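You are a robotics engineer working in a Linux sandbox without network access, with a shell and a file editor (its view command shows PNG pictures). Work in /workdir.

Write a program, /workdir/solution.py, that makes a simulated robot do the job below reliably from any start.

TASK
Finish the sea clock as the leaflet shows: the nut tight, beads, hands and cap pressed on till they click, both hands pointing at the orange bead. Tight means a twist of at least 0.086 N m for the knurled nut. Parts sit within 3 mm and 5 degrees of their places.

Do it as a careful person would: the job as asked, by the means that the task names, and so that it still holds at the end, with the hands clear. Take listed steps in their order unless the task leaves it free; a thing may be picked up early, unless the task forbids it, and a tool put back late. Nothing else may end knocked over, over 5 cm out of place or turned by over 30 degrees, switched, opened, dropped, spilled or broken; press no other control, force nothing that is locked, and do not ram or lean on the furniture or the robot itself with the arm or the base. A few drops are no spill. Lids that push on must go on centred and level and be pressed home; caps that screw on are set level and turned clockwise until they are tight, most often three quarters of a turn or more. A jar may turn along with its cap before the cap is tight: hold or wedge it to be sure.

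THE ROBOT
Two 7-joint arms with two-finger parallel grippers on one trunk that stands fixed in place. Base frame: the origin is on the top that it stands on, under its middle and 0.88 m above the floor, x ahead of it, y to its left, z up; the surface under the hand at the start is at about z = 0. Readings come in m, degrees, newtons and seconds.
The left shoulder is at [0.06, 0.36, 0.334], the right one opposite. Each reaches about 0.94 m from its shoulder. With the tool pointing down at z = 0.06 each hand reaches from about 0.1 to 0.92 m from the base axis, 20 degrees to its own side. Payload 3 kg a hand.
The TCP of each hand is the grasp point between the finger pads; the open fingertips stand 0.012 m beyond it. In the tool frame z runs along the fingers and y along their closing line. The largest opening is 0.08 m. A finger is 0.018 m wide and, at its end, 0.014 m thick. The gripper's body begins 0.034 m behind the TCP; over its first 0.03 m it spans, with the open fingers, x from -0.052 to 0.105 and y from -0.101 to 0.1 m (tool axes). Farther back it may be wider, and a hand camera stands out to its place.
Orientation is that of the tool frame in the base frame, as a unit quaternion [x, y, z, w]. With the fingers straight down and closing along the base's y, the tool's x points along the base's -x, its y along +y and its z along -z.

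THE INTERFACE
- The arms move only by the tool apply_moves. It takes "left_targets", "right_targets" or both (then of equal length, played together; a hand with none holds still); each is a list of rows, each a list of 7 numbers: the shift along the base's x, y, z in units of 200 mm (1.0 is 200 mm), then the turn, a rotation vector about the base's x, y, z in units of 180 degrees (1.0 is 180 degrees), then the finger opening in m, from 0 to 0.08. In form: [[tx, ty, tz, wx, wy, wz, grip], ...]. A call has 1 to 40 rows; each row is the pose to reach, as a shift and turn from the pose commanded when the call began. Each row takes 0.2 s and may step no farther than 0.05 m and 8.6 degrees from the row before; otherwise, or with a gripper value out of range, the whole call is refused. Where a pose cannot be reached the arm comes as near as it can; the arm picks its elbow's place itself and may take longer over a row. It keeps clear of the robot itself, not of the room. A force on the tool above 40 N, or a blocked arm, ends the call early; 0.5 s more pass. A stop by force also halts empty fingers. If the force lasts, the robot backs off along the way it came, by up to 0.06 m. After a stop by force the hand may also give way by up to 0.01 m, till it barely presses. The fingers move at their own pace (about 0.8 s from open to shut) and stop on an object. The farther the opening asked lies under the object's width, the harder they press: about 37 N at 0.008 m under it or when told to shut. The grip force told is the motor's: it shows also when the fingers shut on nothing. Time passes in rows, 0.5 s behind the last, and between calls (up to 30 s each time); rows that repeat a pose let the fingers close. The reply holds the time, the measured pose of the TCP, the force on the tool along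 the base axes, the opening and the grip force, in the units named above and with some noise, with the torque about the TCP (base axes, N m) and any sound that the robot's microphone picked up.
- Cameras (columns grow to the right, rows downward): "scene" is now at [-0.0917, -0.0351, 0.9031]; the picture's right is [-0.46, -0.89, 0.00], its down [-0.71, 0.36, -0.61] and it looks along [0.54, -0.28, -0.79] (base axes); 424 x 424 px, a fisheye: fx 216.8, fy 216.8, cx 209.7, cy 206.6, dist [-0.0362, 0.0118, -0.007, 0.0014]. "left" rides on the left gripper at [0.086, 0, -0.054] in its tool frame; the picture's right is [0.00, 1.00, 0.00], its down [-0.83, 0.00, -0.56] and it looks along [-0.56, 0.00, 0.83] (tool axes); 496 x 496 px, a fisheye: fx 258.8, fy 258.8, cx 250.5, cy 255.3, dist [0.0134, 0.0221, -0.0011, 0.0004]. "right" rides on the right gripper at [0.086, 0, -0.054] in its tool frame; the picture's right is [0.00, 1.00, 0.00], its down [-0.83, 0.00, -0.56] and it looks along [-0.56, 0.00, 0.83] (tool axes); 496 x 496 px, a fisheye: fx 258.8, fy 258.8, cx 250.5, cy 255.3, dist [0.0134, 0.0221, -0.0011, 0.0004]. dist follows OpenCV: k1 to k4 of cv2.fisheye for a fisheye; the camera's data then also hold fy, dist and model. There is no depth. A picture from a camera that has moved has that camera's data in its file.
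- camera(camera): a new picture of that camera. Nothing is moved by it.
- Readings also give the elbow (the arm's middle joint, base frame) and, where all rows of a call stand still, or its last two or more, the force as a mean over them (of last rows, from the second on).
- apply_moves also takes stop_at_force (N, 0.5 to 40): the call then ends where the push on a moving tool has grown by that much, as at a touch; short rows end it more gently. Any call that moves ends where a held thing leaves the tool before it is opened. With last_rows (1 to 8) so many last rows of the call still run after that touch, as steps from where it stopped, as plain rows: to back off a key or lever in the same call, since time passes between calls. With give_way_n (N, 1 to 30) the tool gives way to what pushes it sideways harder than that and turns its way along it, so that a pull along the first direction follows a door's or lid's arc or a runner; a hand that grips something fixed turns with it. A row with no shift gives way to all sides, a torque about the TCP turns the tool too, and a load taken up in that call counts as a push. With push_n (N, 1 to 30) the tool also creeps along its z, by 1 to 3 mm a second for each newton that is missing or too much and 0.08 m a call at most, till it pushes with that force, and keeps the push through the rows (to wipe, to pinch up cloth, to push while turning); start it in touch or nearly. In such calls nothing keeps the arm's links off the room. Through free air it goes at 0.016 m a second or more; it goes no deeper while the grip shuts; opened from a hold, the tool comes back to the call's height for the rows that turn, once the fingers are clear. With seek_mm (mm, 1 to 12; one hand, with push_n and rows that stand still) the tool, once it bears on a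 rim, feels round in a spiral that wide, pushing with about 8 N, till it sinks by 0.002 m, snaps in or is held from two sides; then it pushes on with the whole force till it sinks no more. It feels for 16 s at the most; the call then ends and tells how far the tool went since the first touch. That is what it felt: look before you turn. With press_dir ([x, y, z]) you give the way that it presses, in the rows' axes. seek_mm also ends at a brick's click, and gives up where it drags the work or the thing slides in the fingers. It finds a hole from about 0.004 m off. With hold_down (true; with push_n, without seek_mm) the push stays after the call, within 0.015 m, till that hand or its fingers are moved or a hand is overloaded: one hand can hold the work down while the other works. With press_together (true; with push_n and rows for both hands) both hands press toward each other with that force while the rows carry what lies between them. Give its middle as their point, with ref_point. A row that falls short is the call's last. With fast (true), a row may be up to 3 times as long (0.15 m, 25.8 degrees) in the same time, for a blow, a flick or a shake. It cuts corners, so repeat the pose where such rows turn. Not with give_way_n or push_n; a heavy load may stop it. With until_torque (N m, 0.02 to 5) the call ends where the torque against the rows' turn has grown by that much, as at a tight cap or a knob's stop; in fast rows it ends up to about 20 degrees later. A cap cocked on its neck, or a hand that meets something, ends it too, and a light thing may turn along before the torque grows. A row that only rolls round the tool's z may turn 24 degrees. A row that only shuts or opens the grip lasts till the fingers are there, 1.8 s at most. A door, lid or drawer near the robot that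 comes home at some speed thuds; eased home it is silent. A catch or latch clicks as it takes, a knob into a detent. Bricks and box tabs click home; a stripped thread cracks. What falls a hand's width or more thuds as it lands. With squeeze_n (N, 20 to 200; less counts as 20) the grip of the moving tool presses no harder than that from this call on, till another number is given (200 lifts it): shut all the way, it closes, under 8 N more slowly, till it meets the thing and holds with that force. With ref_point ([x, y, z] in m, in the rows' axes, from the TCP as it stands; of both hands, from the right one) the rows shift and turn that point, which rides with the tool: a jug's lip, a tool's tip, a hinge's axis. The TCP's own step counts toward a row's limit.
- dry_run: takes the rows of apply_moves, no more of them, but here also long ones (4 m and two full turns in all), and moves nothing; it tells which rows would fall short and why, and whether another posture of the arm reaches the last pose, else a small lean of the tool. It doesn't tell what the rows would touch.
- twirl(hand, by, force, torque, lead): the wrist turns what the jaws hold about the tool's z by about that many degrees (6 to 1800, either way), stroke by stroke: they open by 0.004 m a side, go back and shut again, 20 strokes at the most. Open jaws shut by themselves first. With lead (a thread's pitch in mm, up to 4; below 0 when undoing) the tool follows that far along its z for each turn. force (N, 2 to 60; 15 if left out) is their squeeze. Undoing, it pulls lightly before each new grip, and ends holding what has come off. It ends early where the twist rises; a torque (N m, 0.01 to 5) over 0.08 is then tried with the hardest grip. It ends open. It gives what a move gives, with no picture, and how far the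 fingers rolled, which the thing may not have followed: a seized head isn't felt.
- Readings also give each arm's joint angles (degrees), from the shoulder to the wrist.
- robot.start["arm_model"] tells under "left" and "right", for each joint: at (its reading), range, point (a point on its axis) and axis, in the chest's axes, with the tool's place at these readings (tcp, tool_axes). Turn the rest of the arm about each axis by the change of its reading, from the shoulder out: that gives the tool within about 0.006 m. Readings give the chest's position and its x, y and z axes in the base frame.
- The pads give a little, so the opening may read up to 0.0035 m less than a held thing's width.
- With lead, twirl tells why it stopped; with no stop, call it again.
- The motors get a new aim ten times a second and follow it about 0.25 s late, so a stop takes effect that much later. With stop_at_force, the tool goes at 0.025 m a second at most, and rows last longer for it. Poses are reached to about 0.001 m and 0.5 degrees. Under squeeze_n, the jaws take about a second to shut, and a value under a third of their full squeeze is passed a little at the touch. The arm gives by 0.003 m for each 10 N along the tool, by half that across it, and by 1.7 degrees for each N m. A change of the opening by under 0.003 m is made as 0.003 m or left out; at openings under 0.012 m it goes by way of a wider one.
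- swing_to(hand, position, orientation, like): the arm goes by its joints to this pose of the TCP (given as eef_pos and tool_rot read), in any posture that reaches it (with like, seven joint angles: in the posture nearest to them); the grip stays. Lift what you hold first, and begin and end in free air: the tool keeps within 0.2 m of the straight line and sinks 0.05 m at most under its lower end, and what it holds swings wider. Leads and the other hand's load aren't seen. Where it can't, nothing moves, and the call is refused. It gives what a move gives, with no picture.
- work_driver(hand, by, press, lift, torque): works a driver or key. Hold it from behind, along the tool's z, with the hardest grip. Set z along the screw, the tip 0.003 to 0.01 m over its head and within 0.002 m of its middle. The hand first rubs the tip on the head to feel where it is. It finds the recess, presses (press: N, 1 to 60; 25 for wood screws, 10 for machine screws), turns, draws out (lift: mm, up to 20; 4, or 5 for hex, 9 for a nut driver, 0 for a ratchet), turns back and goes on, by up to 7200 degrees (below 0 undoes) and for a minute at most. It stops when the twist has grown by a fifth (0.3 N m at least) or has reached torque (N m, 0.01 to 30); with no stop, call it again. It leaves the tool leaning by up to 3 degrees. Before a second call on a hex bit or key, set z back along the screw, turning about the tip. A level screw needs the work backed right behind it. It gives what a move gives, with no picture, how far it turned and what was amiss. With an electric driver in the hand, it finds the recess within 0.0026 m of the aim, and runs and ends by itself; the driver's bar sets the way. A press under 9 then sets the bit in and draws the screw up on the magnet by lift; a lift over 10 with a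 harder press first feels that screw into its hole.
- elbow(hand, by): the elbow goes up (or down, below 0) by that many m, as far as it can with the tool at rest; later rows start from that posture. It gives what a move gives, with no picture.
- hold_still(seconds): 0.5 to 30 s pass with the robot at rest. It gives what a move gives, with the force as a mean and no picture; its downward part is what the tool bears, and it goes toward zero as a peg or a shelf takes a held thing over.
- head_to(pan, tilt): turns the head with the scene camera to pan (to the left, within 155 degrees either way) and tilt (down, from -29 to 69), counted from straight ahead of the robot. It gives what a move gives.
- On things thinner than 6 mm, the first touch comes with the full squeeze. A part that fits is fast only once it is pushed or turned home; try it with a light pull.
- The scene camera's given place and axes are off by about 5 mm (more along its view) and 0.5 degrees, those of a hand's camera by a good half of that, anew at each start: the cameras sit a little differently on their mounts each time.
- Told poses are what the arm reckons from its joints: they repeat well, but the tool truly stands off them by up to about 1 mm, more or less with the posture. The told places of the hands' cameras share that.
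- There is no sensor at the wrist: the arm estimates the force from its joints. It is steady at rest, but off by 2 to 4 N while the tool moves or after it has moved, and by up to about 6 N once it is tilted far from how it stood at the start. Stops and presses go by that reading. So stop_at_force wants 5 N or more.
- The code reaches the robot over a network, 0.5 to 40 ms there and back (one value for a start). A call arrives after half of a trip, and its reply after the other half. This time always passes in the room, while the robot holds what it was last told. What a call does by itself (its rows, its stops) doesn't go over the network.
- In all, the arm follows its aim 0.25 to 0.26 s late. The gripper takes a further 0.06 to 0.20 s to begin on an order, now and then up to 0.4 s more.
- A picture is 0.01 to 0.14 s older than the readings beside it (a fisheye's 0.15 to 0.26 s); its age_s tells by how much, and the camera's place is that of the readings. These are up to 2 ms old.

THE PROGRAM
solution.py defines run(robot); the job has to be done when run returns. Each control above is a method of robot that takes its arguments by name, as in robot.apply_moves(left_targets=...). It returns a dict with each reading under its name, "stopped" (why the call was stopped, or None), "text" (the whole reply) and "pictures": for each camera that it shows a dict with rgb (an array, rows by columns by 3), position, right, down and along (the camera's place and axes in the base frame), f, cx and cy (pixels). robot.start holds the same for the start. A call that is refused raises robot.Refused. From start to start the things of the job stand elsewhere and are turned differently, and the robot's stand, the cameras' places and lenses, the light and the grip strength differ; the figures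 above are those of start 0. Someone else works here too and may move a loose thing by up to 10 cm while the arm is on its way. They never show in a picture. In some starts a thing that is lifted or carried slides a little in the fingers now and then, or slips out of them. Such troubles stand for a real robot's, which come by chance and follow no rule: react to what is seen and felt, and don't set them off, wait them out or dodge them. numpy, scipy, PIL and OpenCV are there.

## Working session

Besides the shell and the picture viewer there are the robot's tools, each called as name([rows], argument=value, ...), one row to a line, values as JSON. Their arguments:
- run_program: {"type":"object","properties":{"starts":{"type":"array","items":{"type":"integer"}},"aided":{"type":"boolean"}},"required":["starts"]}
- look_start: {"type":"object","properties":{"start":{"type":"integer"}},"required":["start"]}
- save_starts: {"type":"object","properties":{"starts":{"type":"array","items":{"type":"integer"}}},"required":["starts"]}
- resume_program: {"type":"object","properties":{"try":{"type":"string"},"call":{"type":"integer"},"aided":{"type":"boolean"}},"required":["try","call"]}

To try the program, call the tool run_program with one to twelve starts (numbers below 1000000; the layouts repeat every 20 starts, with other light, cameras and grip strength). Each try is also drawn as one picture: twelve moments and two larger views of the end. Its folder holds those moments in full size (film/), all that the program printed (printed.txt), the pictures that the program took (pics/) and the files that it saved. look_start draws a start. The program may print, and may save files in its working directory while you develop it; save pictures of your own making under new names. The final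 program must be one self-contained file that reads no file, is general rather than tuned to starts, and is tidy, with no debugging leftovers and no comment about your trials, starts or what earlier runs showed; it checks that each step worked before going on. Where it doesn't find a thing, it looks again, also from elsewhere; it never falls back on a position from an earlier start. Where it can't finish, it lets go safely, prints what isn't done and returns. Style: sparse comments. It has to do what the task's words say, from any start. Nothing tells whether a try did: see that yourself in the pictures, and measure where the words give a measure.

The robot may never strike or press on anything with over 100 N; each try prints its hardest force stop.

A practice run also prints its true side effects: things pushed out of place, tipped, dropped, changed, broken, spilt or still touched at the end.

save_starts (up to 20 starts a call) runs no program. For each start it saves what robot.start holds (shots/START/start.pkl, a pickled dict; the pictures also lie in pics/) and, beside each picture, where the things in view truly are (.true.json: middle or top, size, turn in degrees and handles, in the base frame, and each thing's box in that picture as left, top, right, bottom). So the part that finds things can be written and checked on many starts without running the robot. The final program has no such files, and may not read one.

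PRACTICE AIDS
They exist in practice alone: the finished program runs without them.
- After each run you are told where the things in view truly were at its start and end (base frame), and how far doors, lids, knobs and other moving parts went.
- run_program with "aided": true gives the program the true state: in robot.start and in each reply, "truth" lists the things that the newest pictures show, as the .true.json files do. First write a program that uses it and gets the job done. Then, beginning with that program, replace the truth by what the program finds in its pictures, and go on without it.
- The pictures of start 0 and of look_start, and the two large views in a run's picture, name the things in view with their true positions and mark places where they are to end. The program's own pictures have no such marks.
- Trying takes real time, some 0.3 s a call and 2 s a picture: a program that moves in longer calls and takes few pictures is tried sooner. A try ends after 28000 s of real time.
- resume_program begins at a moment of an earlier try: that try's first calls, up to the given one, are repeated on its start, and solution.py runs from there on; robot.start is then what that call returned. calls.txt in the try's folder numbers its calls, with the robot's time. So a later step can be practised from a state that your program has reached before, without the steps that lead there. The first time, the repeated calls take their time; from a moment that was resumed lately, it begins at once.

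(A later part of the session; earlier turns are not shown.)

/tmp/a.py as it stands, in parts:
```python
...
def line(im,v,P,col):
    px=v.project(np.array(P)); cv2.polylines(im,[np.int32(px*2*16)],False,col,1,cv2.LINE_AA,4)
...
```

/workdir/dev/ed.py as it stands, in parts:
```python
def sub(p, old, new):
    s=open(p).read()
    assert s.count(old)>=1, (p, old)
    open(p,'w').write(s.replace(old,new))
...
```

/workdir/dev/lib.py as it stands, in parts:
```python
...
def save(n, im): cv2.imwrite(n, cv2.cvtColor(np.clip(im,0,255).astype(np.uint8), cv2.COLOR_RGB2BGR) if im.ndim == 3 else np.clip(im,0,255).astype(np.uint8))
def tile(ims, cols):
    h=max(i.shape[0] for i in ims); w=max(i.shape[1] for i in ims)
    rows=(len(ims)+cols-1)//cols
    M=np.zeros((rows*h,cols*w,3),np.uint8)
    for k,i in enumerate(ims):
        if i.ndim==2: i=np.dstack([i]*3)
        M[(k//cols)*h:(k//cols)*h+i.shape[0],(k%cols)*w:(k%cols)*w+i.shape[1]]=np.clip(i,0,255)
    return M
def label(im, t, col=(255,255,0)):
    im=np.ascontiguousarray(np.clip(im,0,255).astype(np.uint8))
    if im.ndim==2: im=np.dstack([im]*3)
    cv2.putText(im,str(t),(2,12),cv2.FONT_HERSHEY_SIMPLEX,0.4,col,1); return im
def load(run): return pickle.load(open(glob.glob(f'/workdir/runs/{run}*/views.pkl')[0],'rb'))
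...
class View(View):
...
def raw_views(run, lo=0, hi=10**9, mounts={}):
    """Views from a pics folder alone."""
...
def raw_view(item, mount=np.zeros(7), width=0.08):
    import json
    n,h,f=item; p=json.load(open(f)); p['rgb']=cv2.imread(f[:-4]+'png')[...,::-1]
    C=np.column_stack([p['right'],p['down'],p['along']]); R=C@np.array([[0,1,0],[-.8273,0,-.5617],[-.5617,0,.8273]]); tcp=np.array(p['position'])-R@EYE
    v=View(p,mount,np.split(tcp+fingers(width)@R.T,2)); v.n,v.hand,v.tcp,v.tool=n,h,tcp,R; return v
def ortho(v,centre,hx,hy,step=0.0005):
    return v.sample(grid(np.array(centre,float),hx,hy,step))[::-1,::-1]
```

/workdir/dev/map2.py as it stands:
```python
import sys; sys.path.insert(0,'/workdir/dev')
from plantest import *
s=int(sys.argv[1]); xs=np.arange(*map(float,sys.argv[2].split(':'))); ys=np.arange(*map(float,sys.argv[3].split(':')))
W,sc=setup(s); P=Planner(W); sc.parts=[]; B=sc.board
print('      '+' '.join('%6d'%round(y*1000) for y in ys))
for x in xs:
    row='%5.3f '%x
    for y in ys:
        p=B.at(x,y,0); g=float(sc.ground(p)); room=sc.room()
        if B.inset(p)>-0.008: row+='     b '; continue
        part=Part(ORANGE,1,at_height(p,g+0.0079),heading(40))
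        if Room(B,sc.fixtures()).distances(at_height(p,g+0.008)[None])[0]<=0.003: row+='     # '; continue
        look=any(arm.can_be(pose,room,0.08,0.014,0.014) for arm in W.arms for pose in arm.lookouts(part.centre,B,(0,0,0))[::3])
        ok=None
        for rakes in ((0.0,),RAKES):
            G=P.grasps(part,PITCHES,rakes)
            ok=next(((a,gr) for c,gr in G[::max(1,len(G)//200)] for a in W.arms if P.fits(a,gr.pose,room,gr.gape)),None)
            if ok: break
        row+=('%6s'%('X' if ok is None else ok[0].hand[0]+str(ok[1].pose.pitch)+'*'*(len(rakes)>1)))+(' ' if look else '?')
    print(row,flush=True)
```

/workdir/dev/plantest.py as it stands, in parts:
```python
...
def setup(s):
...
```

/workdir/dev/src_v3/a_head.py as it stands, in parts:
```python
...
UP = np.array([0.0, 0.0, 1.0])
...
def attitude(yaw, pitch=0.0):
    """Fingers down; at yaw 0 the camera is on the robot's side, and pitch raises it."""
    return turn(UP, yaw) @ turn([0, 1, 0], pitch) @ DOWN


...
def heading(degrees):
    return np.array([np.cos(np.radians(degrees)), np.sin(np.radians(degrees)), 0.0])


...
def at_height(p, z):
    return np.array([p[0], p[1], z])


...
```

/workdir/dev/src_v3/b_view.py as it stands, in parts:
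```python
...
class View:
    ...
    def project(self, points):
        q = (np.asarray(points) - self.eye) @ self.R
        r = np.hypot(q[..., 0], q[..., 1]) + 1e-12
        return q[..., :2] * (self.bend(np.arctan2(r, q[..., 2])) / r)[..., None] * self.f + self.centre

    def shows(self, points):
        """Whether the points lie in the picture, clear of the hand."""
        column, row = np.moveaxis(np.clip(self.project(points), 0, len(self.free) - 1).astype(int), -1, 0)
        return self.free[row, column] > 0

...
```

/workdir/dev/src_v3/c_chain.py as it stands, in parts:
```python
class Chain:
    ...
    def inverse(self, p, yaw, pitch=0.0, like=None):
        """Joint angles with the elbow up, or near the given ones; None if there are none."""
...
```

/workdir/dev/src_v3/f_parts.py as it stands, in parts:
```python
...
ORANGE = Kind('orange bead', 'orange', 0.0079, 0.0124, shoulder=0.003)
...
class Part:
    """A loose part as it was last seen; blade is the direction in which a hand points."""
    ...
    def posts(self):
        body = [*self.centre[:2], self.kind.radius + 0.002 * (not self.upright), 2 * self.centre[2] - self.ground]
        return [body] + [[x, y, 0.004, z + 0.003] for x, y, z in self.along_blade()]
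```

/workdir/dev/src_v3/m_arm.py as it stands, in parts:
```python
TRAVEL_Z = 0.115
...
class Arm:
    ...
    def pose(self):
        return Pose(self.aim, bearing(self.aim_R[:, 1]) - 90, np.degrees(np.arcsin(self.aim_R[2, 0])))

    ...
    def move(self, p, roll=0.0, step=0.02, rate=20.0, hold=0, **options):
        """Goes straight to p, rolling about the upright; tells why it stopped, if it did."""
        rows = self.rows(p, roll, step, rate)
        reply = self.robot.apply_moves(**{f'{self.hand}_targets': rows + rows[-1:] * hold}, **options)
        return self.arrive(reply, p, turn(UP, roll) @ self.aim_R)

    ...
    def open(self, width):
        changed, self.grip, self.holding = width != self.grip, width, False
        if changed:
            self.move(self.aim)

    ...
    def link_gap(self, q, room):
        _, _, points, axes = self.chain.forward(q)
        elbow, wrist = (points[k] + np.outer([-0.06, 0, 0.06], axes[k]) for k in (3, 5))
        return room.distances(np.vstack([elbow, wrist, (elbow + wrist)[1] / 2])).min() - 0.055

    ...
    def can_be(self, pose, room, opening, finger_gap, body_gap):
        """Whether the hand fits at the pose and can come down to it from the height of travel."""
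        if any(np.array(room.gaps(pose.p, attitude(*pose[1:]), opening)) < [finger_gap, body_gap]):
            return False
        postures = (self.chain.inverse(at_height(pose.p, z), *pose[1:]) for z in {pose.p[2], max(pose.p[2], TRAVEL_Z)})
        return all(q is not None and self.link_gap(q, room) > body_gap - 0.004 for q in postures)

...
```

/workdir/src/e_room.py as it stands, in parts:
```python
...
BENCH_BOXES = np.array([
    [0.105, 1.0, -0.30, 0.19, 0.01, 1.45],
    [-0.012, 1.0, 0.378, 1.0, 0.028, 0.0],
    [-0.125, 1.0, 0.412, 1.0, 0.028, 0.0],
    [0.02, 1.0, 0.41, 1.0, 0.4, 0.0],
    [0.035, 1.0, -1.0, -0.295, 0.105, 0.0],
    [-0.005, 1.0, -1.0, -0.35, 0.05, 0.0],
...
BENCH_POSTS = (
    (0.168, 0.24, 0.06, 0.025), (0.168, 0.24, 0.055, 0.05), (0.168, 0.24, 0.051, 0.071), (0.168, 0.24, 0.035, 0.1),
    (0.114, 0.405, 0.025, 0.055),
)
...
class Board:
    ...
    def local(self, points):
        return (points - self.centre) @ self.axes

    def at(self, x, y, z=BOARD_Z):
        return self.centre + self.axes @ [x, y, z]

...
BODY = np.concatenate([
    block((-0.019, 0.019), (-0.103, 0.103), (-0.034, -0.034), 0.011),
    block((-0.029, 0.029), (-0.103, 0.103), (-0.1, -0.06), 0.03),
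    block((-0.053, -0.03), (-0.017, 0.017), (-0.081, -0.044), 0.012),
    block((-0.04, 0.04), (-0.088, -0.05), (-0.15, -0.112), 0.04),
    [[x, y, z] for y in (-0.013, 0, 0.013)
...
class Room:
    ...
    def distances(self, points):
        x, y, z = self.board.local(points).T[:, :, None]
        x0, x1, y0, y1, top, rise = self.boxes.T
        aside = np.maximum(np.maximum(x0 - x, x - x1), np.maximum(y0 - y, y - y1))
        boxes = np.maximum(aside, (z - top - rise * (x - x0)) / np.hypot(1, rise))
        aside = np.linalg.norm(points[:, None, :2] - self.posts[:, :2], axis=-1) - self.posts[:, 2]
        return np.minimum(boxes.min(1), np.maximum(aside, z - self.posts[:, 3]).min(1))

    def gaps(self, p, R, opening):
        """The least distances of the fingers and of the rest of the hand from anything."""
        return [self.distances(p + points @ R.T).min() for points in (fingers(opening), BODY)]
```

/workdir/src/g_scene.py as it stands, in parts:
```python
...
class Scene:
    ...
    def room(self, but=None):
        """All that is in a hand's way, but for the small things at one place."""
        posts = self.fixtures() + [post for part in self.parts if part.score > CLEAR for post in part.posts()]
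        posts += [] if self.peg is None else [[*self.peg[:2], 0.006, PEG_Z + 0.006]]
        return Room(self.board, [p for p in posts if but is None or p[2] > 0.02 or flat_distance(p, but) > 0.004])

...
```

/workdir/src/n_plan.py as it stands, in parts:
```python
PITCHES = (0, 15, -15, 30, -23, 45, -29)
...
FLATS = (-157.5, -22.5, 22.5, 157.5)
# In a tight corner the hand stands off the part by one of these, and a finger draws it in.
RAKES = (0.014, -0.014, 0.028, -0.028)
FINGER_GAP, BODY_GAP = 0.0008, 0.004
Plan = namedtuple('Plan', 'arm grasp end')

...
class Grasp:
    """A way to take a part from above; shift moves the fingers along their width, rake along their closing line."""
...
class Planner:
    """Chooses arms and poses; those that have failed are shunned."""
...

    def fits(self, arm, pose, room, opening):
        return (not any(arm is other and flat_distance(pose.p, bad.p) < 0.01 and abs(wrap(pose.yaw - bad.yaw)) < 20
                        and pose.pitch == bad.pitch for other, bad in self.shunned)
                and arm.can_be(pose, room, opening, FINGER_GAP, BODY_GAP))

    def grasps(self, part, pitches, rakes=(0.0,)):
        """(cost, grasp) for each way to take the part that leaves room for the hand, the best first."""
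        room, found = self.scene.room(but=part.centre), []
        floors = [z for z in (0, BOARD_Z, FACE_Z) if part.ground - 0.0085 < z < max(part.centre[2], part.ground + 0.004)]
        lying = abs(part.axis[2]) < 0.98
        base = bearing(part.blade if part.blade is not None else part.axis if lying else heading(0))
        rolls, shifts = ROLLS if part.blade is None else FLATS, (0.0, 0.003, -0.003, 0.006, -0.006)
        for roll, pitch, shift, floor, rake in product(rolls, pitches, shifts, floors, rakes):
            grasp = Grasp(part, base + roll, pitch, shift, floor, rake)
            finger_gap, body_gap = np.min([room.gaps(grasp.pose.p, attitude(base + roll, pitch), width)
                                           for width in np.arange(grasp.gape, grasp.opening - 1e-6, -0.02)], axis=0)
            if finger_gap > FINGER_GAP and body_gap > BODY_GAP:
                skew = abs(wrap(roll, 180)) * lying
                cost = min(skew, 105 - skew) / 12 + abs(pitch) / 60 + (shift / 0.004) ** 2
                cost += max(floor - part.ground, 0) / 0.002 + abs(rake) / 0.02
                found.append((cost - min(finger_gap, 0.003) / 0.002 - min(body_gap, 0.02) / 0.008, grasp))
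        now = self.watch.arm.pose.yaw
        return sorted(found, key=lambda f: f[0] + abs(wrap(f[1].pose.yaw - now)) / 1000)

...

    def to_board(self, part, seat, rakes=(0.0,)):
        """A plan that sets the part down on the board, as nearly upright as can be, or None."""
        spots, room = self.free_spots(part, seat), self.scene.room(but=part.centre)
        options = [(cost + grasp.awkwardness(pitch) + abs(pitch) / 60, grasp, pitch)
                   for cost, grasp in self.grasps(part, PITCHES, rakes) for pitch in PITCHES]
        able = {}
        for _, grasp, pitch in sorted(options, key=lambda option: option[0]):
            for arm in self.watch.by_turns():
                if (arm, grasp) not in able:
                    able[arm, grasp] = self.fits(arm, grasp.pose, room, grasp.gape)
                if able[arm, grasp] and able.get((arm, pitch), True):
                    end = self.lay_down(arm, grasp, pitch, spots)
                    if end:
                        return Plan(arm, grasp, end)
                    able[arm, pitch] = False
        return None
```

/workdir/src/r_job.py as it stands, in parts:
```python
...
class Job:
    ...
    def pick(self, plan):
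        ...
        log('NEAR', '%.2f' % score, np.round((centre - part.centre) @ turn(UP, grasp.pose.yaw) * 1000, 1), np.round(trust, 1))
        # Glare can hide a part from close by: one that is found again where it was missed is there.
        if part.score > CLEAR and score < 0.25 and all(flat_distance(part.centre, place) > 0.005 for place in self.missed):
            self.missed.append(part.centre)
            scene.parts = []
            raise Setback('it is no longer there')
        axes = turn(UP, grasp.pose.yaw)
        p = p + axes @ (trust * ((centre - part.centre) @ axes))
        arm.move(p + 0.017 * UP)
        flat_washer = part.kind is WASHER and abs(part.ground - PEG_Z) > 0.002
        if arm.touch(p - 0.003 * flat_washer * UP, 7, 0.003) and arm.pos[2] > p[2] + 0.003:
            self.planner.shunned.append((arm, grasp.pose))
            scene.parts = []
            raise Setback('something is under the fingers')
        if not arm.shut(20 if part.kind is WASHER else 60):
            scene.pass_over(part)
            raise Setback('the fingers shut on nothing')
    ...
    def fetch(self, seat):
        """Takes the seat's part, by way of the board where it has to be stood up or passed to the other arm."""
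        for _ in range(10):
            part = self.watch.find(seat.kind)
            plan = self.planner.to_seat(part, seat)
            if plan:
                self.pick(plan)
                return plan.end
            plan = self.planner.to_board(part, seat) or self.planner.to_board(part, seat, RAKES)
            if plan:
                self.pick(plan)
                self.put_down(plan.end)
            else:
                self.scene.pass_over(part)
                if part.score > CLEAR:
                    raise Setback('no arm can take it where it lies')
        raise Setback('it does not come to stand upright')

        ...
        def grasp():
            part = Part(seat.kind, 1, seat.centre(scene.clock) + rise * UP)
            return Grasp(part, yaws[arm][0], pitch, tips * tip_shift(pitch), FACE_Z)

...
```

View /tmp/a.png

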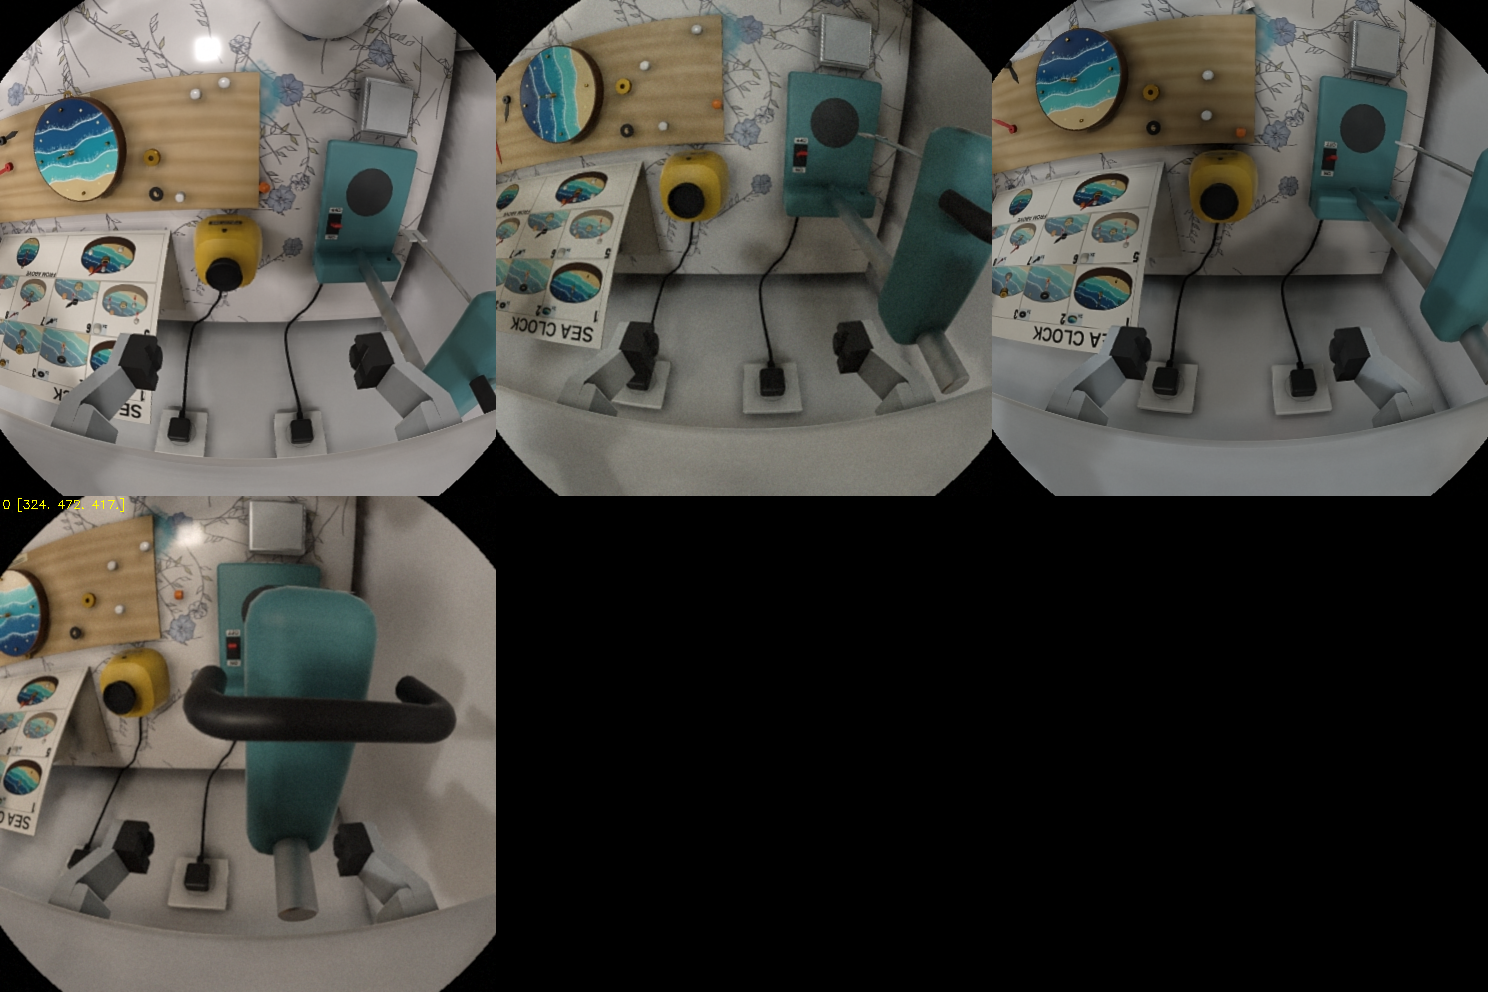

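```bash
cd /workdir && cat > /tmp/v.py <<'E'
import sys; sys.path.insert(0,'/workdir/dev')
from lib import *
import json
def sv(s):
    st=pickle.load(open(f'/workdir/shots/{s}/start.pkl','rb')); p=st['pictures']['left']; p['rgb']=np.asarray(p['rgb'],np.uint8)
    v=View(p,np.zeros(7),[]); return v
def box(x0,x1,y0,y1,z0,z1):
    P=np.array(list(product((x0,x1),(y0,y1),(z0,z1))))
    return [np.linspace(a,b,12) for a,b in combinations(P,2) if (a!=b).sum()==1]
shift={9:-0.05,10:0.3,3:0.05,12:0.05,17:0.05}
BOX={'base':(-0.003,0.2,0.392,0.528,0,0.026),'foot':(0.15,0.2,0.392,0.528,0.026,0.06),'head':(0.03,0.19,0.43,0.49,0.245,0.32),'handle':(0.06,0.077,0.41,0.51,0.3,0.365),'paddle':(0.044,0.084,0.44,0.48,0.13,0.16),'scale':(-0.105,-0.025,0.425,0.495,0,0.024)}
ims=[]
for s in (0,9,10,12,3,5):
    v=sv(s); k=2; im=cv2.resize(v.rgb,None,fx=k,fy=k,interpolation=cv2.INTER_CUBIC); o=np.array([0.284,-0.01+shift.get(s,0),0])
    for (n,b),c in zip(BOX.items(),((255,255,0),(255,0,255),(0,255,0),(255,0,0),(0,0,255),(255,128,0))):
        for L in box(*b):
            q=(v.project(L+o)+0.5)*k-0.5
            cv2.polylines(im,[np.int32(np.round(q))],False,c,1)
    ims.append(label(im[:,400:],'%d %s'%(s,np.round((v.eye-o)*1000))))
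save('/tmp/a.png',tile(ims[:3],3)); save('/tmp/b.png',tile(ims[3:],3))
E
python /tmp/v.py; grep -h 'orange' runs/042_start51/log.txt | cut -c1-160 | head; tail -5 runs/042_start51/printed.txt
```

```text
      orange bead 0.77 [360.3, 292.6, 7.9] T90 az 90 
========= orange bead at 12 o'clock
INSPECT orange bead [360. 293.   8.] 0.77 -> orange bead 0.72 [360.7, 291.9, 7.9] T90 az 90
PICK right orange bead 0.72 [360.7, 291.9, 7.9] T90 az 90 [359.1 297.7  14. ] (105.0, 0) END [285.1 146.2  23.5] (90, 0)
SETBACK orange bead at 12 o'clock it is no longer there
SETBACK orange bead at 12 o'clock it was not found
SETBACK orange bead at 12 o'clock it was not found
SETBACK orange bead at 12 o'clock it was not found
SETBACK orange bead at 12 o'clock it was not found
orange bead at 12 o'clock: it was not found
orange bead at 12 o'clock: it was not found
orange bead at 12 o'clock: it was not found
Stopped: a part stays out of sight
Not done: orange bead at 12 o'clock, white bead at 3 o'clock, white bead at 6 o'clock, white bead at 9 o'clock, short hand, long hand, cap
```

View /tmp/a.png

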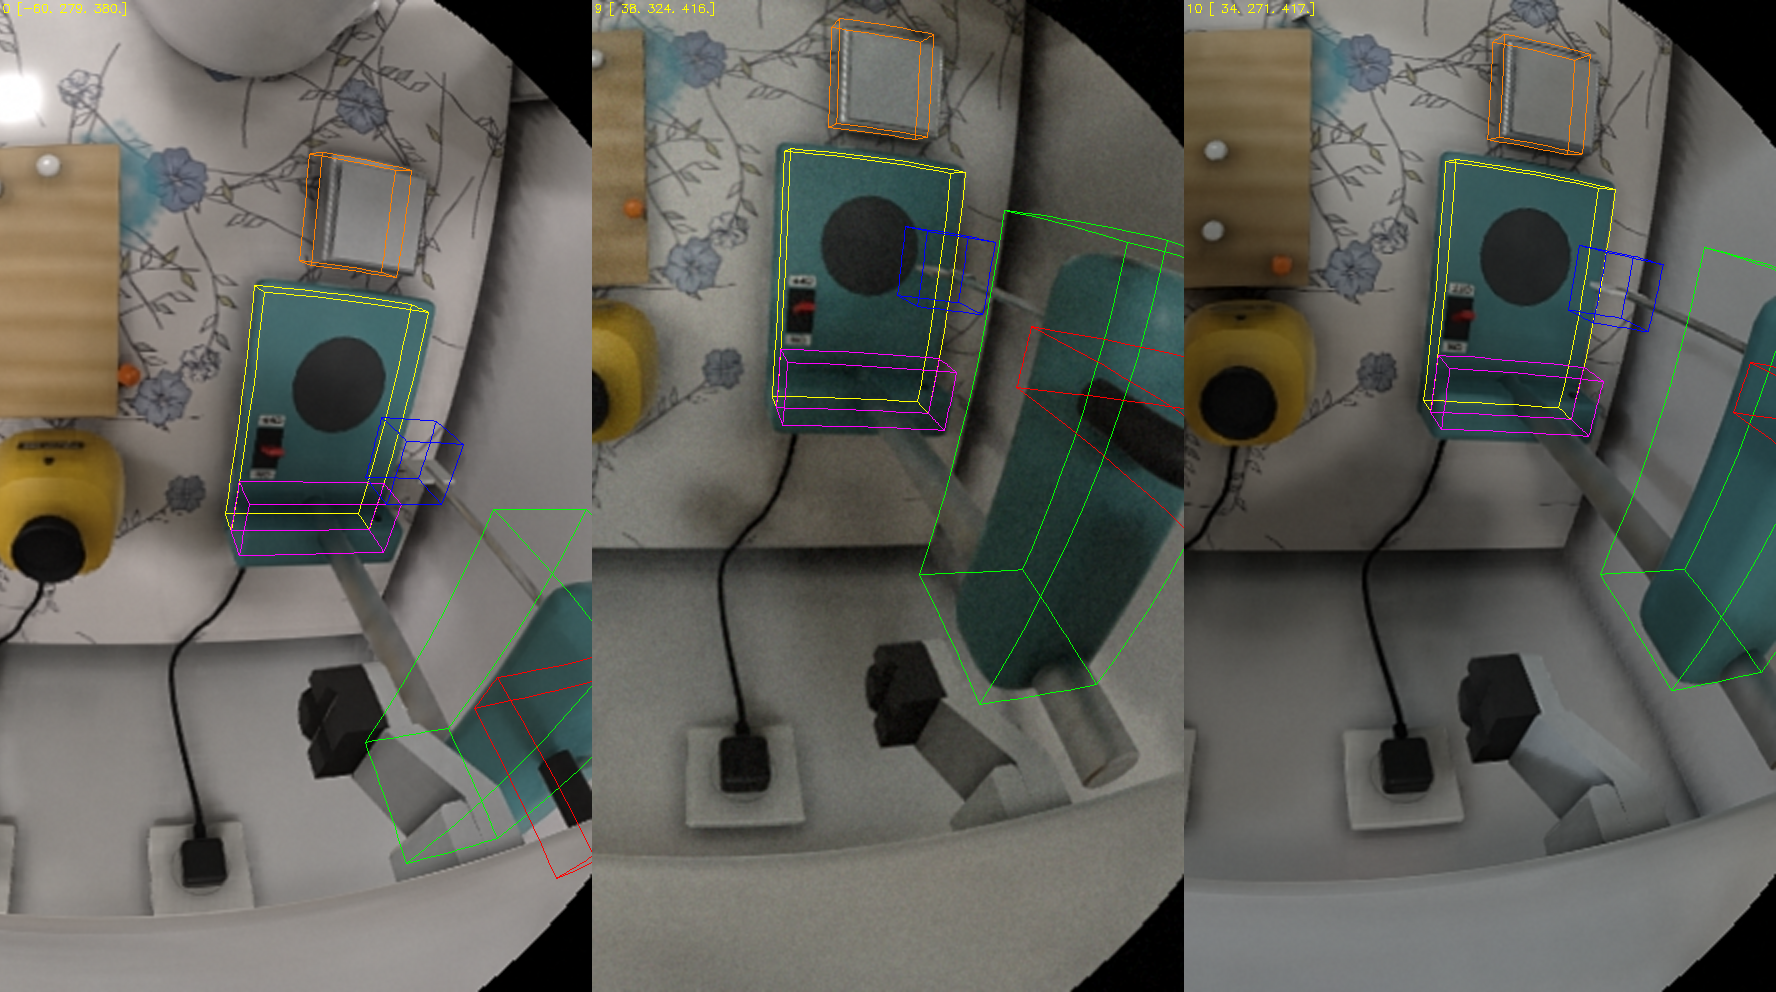

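```bash
cd /workdir && cat > /tmp/v.py <<'E'
import sys; sys.path.insert(0,'/workdir/dev')
from lib import *
R=raw_views('042_start51'); V=[raw_view(r) for r in R[60:200]]
p=np.array([0.42,0.33,0.008])
sel=sorted([v for v in V if v.shows(p)],key=lambda v:np.linalg.norm(v.eye-[0.40,0.33,0.17]))
ims=[]
for v in sel[:16:4]:
    im=np.ascontiguousarray(np.clip(ortho(v,[0.384,0.32,0.008],0.1,0.1),0,255).astype(np.uint8))
    for t in range(0,401,40): cv2.line(im,(t,0),(t,6),(255,0,0)); cv2.line(im,(0,t),(6,t),(255,0,0))
    ims.append(label(im,'%d %s'%(v.n,np.round(v.eye*1000))))
save('/tmp/a.png',tile(ims,4))
E
python /tmp/v.py
```

```text
(no output)
```

View /tmp/a.png

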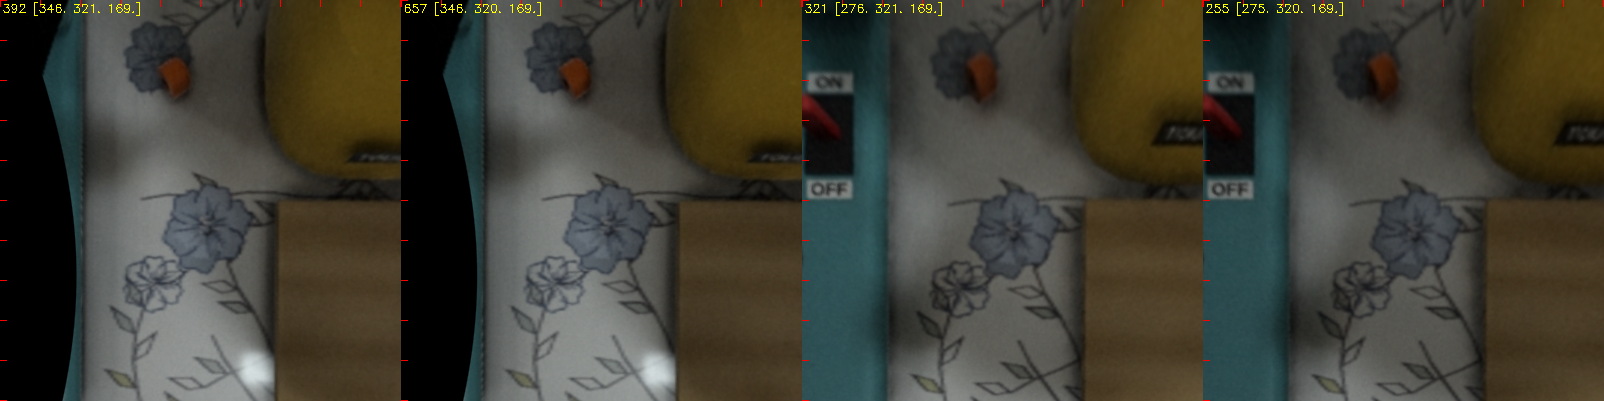

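```bash
cd /workdir && cat > dev/t51.py <<'E'
import sys; sys.path.insert(0,'/workdir/dev')
import lib
from plantest import *
W,sc=setup(int(sys.argv[1])); P=Planner(W); B=sc.board
sc.parts=[]; sc.to_do=sc.to_do[2:]
if len(sys.argv)>4: lib.BENCH_BOXES[3,2]=float(sys.argv[4])
part=Part(ORANGE,1,B.at(float(sys.argv[2]),float(sys.argv[3]),0.0079),heading(0)); room=sc.room()
def who(pts):
    d=room.distances(pts); k=d.argmin(); p=pts[k:k+1]
    x,y,z=B.local(p)[0]; x0,x1,y0,y1,top,rise=room.boxes.T
    bx=np.maximum(np.maximum(np.maximum(x0-x,x-x1),np.maximum(y0-y,y-y1)),(z-top-rise*(x-x0))/np.hypot(1,rise))
    po=np.maximum(np.linalg.norm(p[0,:2]-room.posts[:,:2],axis=1)-room.posts[:,2],z-room.posts[:,3])
    return ('B%d'%bx.argmin() if bx.min()<po.min() else 'P%d'%(po.argmin()-len(room.posts))),d[k]
out=[]
for pitch,rake,shift,yaw in product((0,8,15,22,30,38,45,-8,-15,-23,-29),(0,0.014,-0.014,0.028,-0.028),(0,0.006,-0.006),range(-180,180,5)):
    g=Grasp(part,yaw,pitch,shift,0,rake); R=attitude(yaw,pitch); f,b=room.gaps(g.pose.p,R,g.gape)
    if f>FINGER_GAP: out.append((b,pitch,rake,shift,yaw,g))
out.sort(key=lambda o:-o[0]); n=0
for b,pitch,rake,shift,yaw,g in out[:400]:
    c=''
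    for arm in W.arms:
        qs=[arm.chain.inverse(at_height(g.pose.p,z),yaw,pitch) for z in (g.pose.p[2],TRAVEL_Z)]
        c+=' -' if qs[0] is None else ' ^' if qs[1] is None else ' %s%.0f'%(arm.hand[0],1000*min(arm.link_gap(q,room) for q in qs))
    if c!=' - -':
        print('%.1f'%(b*1000),pitch,rake,shift,yaw,who(g.pose.p+BODY@attitude(yaw,pitch).T)[0],c); n+=1
        if n>=14: break
E
export OMP_NUM_THREADS=1; python dev/t51.py 11 0.162 0.342; echo; python dev/t51.py 11 0.162 0.342 0.425
```

```text
2.3 0 0.028 -0.006 70 B3  r7 l-56
0.2 -8 0.028 -0.006 70 P-3  r18 l-68
-1.4 -8 0.014 -0.006 65 P-3  r9 l-67
-2.0 -8 0.014 0 65 P-1  r7 l-72
-2.3 0 0.014 -0.006 65 B3  r-3 l-54
-2.9 -8 0.014 -0.006 60 B3  r10 l-70
-3.8 -8 0 -0.006 55 P-4  r1 l-64
-4.1 -8 -0.014 -0.006 120 P-3  r-35 ^
-4.3 -15 0.014 0 65 P-4  r17 l-48
-4.4 0 0.028 0.006 75 B3  r3 l-63
-4.6 -15 0 0 55 P-3  r9 -
-4.6 -15 0.014 -0.006 60 P-3  r21 -
-4.6 -15 0.028 -0.006 70 P-3  r28 l-42
-4.6 -15 0.014 -0.006 65 P-3  r20 l-42

2.6 0 0.028 -0.006 70 P-3  r7 l-41
0.2 -8 0.028 -0.006 70 P-3  r18 l-53
-0.8 0 0 -0.006 130 B3  r-20 ^
-1.0 0 0.014 -0.006 65 P-3  r-3 l-39
-1.4 -8 0.014 -0.006 65 P-3  r9 l-52
-1.8 8 0 0 -50 P-3  r-25 l-39
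-2.0 -8 0.014 0 65 P-1  r7 l-57
-2.5 -8 0.014 -0.006 60 P-1  r10 l-55
-2.7 -8 0 -0.006 130 P-3  r-28 ^
-3.0 -8 0 0 130 P-3  r-25 ^
-3.4 0 -0.014 -0.006 125 B3  - ^
-3.4 -8 0.014 0.006 140 P-3  r-15 l-33
-3.4 -8 0 0.006 130 B3  r-22 ^
-3.5 0 0 0.006 -50 B3  r-20 l-35
```

```bash
cd /workdir && cat > dev/t52.py <<'E'
import sys; sys.path.insert(0,'/workdir/dev')
import lib
from plantest import *
W,sc=setup(int(sys.argv[1])); P=Planner(W); B=sc.board
sc.parts=[]; sc.to_do=sc.to_do[2:]
lib.BENCH_BOXES[3,2]=float(sys.argv[2]); room=sc.room()
for x in (0.175,0.16,0.145,0.13,0.115):
    row='%.3f '%x
    for y in (0.358,0.343,0.328):
        part=Part(ORANGE,1,B.at(x,y,0.0079),heading(0)); out=[]
        for pitch,rake,shift,yaw in product((0,15,-8,-15,-23),(0,0.014,-0.014,0.028,-0.028),(0,0.006,-0.006),range(30,150,5)):
            g=Grasp(part,yaw,pitch,shift,0,rake); R=attitude(yaw,pitch); f,b=room.gaps(g.pose.p,R,g.gape)
            if f>FINGER_GAP: out.append((b,pitch,rake,shift,yaw,g))
        out.sort(key=lambda o:-o[0])
        for b,pitch,rake,shift,yaw,g in out[:60]:
            arm=W.arms[0]; qs=[arm.chain.inverse(at_height(g.pose.p,z),yaw,pitch) for z in (g.pose.p[2],TRAVEL_Z)]
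            if all(q is not None and arm.link_gap(q,room)>0 for q in qs): row+='  %5.1f p%3d r%3d s%2d y%3d |'%(b*1000,pitch,rake*1000,shift*1000,yaw); break
        else: row+='%28s|'%''
    print(row,flush=True)
E
export OMP_NUM_THREADS=1; (python dev/t52.py 11 0.41 > /tmp/d1.txt & python dev/t52.py 11 0.42 > /tmp/d2.txt; wait); cat /tmp/d1.txt; echo; cat /tmp/d2.txt
```

```text
0.175                             |   -4.7 p-15 r  0 s-6 y 50 |   -2.3 p -8 r 28 s 0 y 60 |
0.160    -5.1 p-15 r  0 s-6 y 60 |    1.3 p  0 r 28 s-6 y 70 |    1.2 p  0 r 28 s 0 y 65 |
0.145     1.9 p -8 r 28 s-6 y 80 |    5.5 p -8 r 28 s 0 y 75 |    3.0 p  0 r 28 s 0 y 75 |
0.130     7.5 p-15 r 28 s 0 y 85 |    7.9 p -8 r 28 s 6 y 80 |    3.0 p  0 r 28 s-6 y 85 |
0.115    11.3 p-15 r 28 s-6 y 90 |   11.5 p-15 r 28 s 6 y 90 |    6.3 p  0 r 28 s-6 y 95 |

0.175                             |   -4.7 p-15 r  0 s-6 y 50 |   -2.3 p -8 r 28 s 0 y 60 |
0.160    -1.8 p-15 r  0 s-6 y 60 |    3.0 p  0 r 28 s-6 y 70 |    2.4 p  0 r 28 s 0 y 65 |
0.145     2.3 p  0 r 28 s-6 y 80 |    5.5 p -8 r 28 s 0 y 75 |    3.0 p  0 r 28 s 0 y 75 |
0.130     7.9 p -8 r 14 s-6 y 75 |    7.9 p -8 r 28 s 6 y 80 |    3.0 p  0 r 28 s-6 y 85 |
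0.115    11.3 p-15 r 28 s-6 y 90 |   11.5 p-15 r 28 s 6 y 90 |    6.3 p  0 r 28 s-6 y 95 |
```

```bash
cd /workdir && python - <<'E'
import sys; sys.path.insert(0,'dev')
from ed import *
p='src/e_room.py'
sub(p,"    [-0.012, 1.0, 0.378, 1.0, 0.028, 0.0],\n    [-0.125, 1.0, 0.412, 1.0, 0.028, 0.0],\n    [0.02, 1.0, 0.41, 1.0, 0.4, 0.0],\n",
      "    [-0.008, 1.0, 0.386, 1.0, 0.028, 0.0],\n    [-0.115, 1.0, 0.42, 1.0, 0.028, 0.0],\n    [0.15, 1.0, 0.386, 1.0, 0.065, 0.0],\n    [0.02, 1.0, 0.415, 1.0, 0.4, 0.0],\n")
p='src/n_plan.py'
sub(p,"# In a tight corner the hand stands off the part by one of these, and a finger draws it in.\nRAKES = (0.014, -0.014, 0.028, -0.028)\n",
      "# In a tight corner the hand may stand off the part along its closing line, and a finger draws the part in.\nRAKES = (0.0, 0.014, -0.014, 0.028, -0.028)\n")
sub(p,"FINGER_GAP, BODY_GAP = 0.0008, 0.004\n","FINGER_GAP, BODY_GAP, TIGHT_GAP = 0.0008, 0.004, 0.002\n")
sub(p,"def fits(self, arm, pose, room, opening):","def fits(self, arm, pose, room, opening, tight=False):")
sub(p,"arm.can_be(pose, room, opening, FINGER_GAP, BODY_GAP))","arm.can_be(pose, room, opening, FINGER_GAP, TIGHT_GAP if tight else BODY_GAP))")
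sub(p,"def grasps(self, part, pitches, rakes=(0.0,)):","def grasps(self, part, pitches, tight=False):")
sub(p,"product(rolls, pitches, shifts, floors, rakes):","product(rolls, pitches, shifts, floors, RAKES if tight else [0.0]):")
sub(p,"if finger_gap > FINGER_GAP and body_gap > BODY_GAP:\n                skew","if finger_gap > FINGER_GAP and body_gap > (TIGHT_GAP if tight else BODY_GAP):\n                skew")
sub(p,"def to_board(self, part, seat, rakes=(0.0,)):","def to_board(self, part, seat, tight=False):")
sub(p,"self.grasps(part, PITCHES, rakes) for pitch","self.grasps(part, PITCHES + (-8, 22, 38) * tight, tight) for pitch")
sub(p,"self.fits(arm, grasp.pose, room, grasp.gape)","self.fits(arm, grasp.pose, room, grasp.gape, tight)")
p='src/r_job.py'
sub(p,"self.planner.to_board(part, seat, RAKES)","self.planner.to_board(part, seat, tight=True)")
sub(p,"arm.move(p + 0.017 * UP)","arm.move(p + 0.028 * UP)")
p='dev/map2.py'
sub(p,"for rakes in ((0.0,),RAKES):","for tight in (False,True):")
sub(p,"G=P.grasps(part,PITCHES,rakes)","G=P.grasps(part,PITCHES+(-8,22,38)*tight,tight)")
sub(p,"P.fits(a,gr.pose,room,gr.gape)","P.fits(a,gr.pose,room,gr.gape,tight)")
sub(p,"'*'*(len(rakes)>1)","'*'*tight")
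sub(p,"len(G)//200","len(G)//600")
E
export OMP_NUM_THREADS=1 OPENBLAS_NUM_THREADS=1; (timeout 570 python dev/map2.py 11 0.175:0.12:-0.015 0.358:0.32:-0.015 > /tmp/d1.txt &  timeout 570 python dev/map2.py 12 -0.02:-0.085:-0.02 0.39:0.32:-0.015 > /tmp/d2.txt; wait); cat /tmp/d1.txt /tmp/d2.txt
```

```text
         358    343    328
0.175      X      X      X 
0.160      X      X      X 
0.145   r-8*    r0*    r0* 
0.130  r-15*    r0*    r0* 
         390    375    360    345    330
-0.020      X   r38*    r30    r30    r15 
-0.040      X   r38*   r38*    r30    r30 
-0.060      X   r38*   r38*    r30    r30 
-0.080      X   r38*  r-29*   r-29   r-29 
```

```bash
cd /workdir && sed -i 's/\[0.15, 1.0, 0.386, 1.0, 0.065, 0.0\]/[0.16, 1.0, 0.386, 1.0, 0.078, 0.0]/' src/e_room.py && cat > /tmp/v.py <<'E'
import sys; sys.path.insert(0,'/workdir/dev')
from lib import *
def box(x0,x1,y0,y1,z0,z1):
    P=np.array(list(product((x0,x1),(y0,y1),(z0,z1))))
    return [np.linspace(a,b,12) for a,b in combinations(P,2) if (a!=b).sum()==1]
def ring(x,y,r,z): return [np.array([[x,y,z]+r*heading(a) for a in range(0,361,10)])]
G=[(box(-0.008,0.203,0.386,0.53,0,0.028),(255,255,0)),(box(0.16,0.203,0.386,0.53,0.028,0.078),(255,0,255)),(box(-0.115,-0.025,0.42,0.5,0,0.028),(255,128,0))]+[(ring(*p),(255,0,0)) for p in BENCH_POSTS]
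R=raw_views('062_start412'); o=np.array([0.284,0.04,0]); ims=[]
for r in R[:140]:
    if r[0] in (50,326,148,142):
        v=raw_view(r); k=1.6; im=cv2.resize(v.rgb,None,fx=k,fy=k,interpolation=cv2.INTER_CUBIC)
        for Ls,c in G:
            for L in Ls: cv2.polylines(im,[np.int32(np.round((v.project(L+o)+0.5)*k-0.5))],False,c,1)
        ims.append(label(im,'%d %s'%(v.n,np.round((v.eye-o)*1000))))
save('/tmp/a.png',tile(ims,2))
E
python /tmp/v.py; grep -n 'no longer' -B6 runs/042_start51/log.txt | cut -c1-150 | head -12; grep -n 'no longer' -B3 runs/063_start12/log.txt | cut -c1-150; sed -n 150,166p runs/062_start412/calls.txt | cut -c1-150
```

```text
162-   #129 apply r t381/591 [352.3, 277.6, 114.6] yaw -165.1 pitch -0.1 F [-0.5, -1.0, -1.5] Tz 0.02 w 28.5  
163-   #130 swing r t383/593 [256.3, 219.5, 115.4] yaw -180.3 pitch -0.2 F [-0.3, -0.3, 0.1] Tz -0.08 w 28.5  
164-   #131 swing r t385/594 [359.5, 297.5, 114.5] yaw -255.2 pitch -0.0 F [0.9, 0.1, 0.3] Tz -0.09 w 28.5  
165-   #133 apply r t386/595 [359.1, 297.8, 49.6] yaw -255.0 pitch -0.1 F [-2.2, -0.6, 0.4] Tz 0.05 w 28.5  
166-   #134 camera r 37 
167-NEAR -0.05 [-0.9  4.4  0. ] [0. 0. 0.]
168:SETBACK orange bead at 12 o'clock it is no longer there
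78-   #58 apply r t92/135 [291.7, 364.2, 52.1] yaw 90.0 pitch -15.1 F [0.9, 0.6, 0.9] Tz 0.12 w 80.0  
79-   #59 camera r 24 
80-NEAR 0.05 [-4.  4.  0.] [0. 0. 0.]
81:SETBACK orange bead at 12 o'clock it is no longer there
150 395.3 s swing_to
151 395.6 s camera
152 396.9 s swing_to
153 397.2 s camera
154 398.4 s swing_to
155 398.7 s camera
156 400.0 s swing_to
157 400.3 s camera
158 401.4 s swing_to
159 401.7 s camera
160 409.7 s swing_to
161 410.0 s camera
162 412.3 s swing_to
163 412.6 s camera
164 413.9 s swing_to
165 414.2 s camera
166 415.4 s swing_to
```

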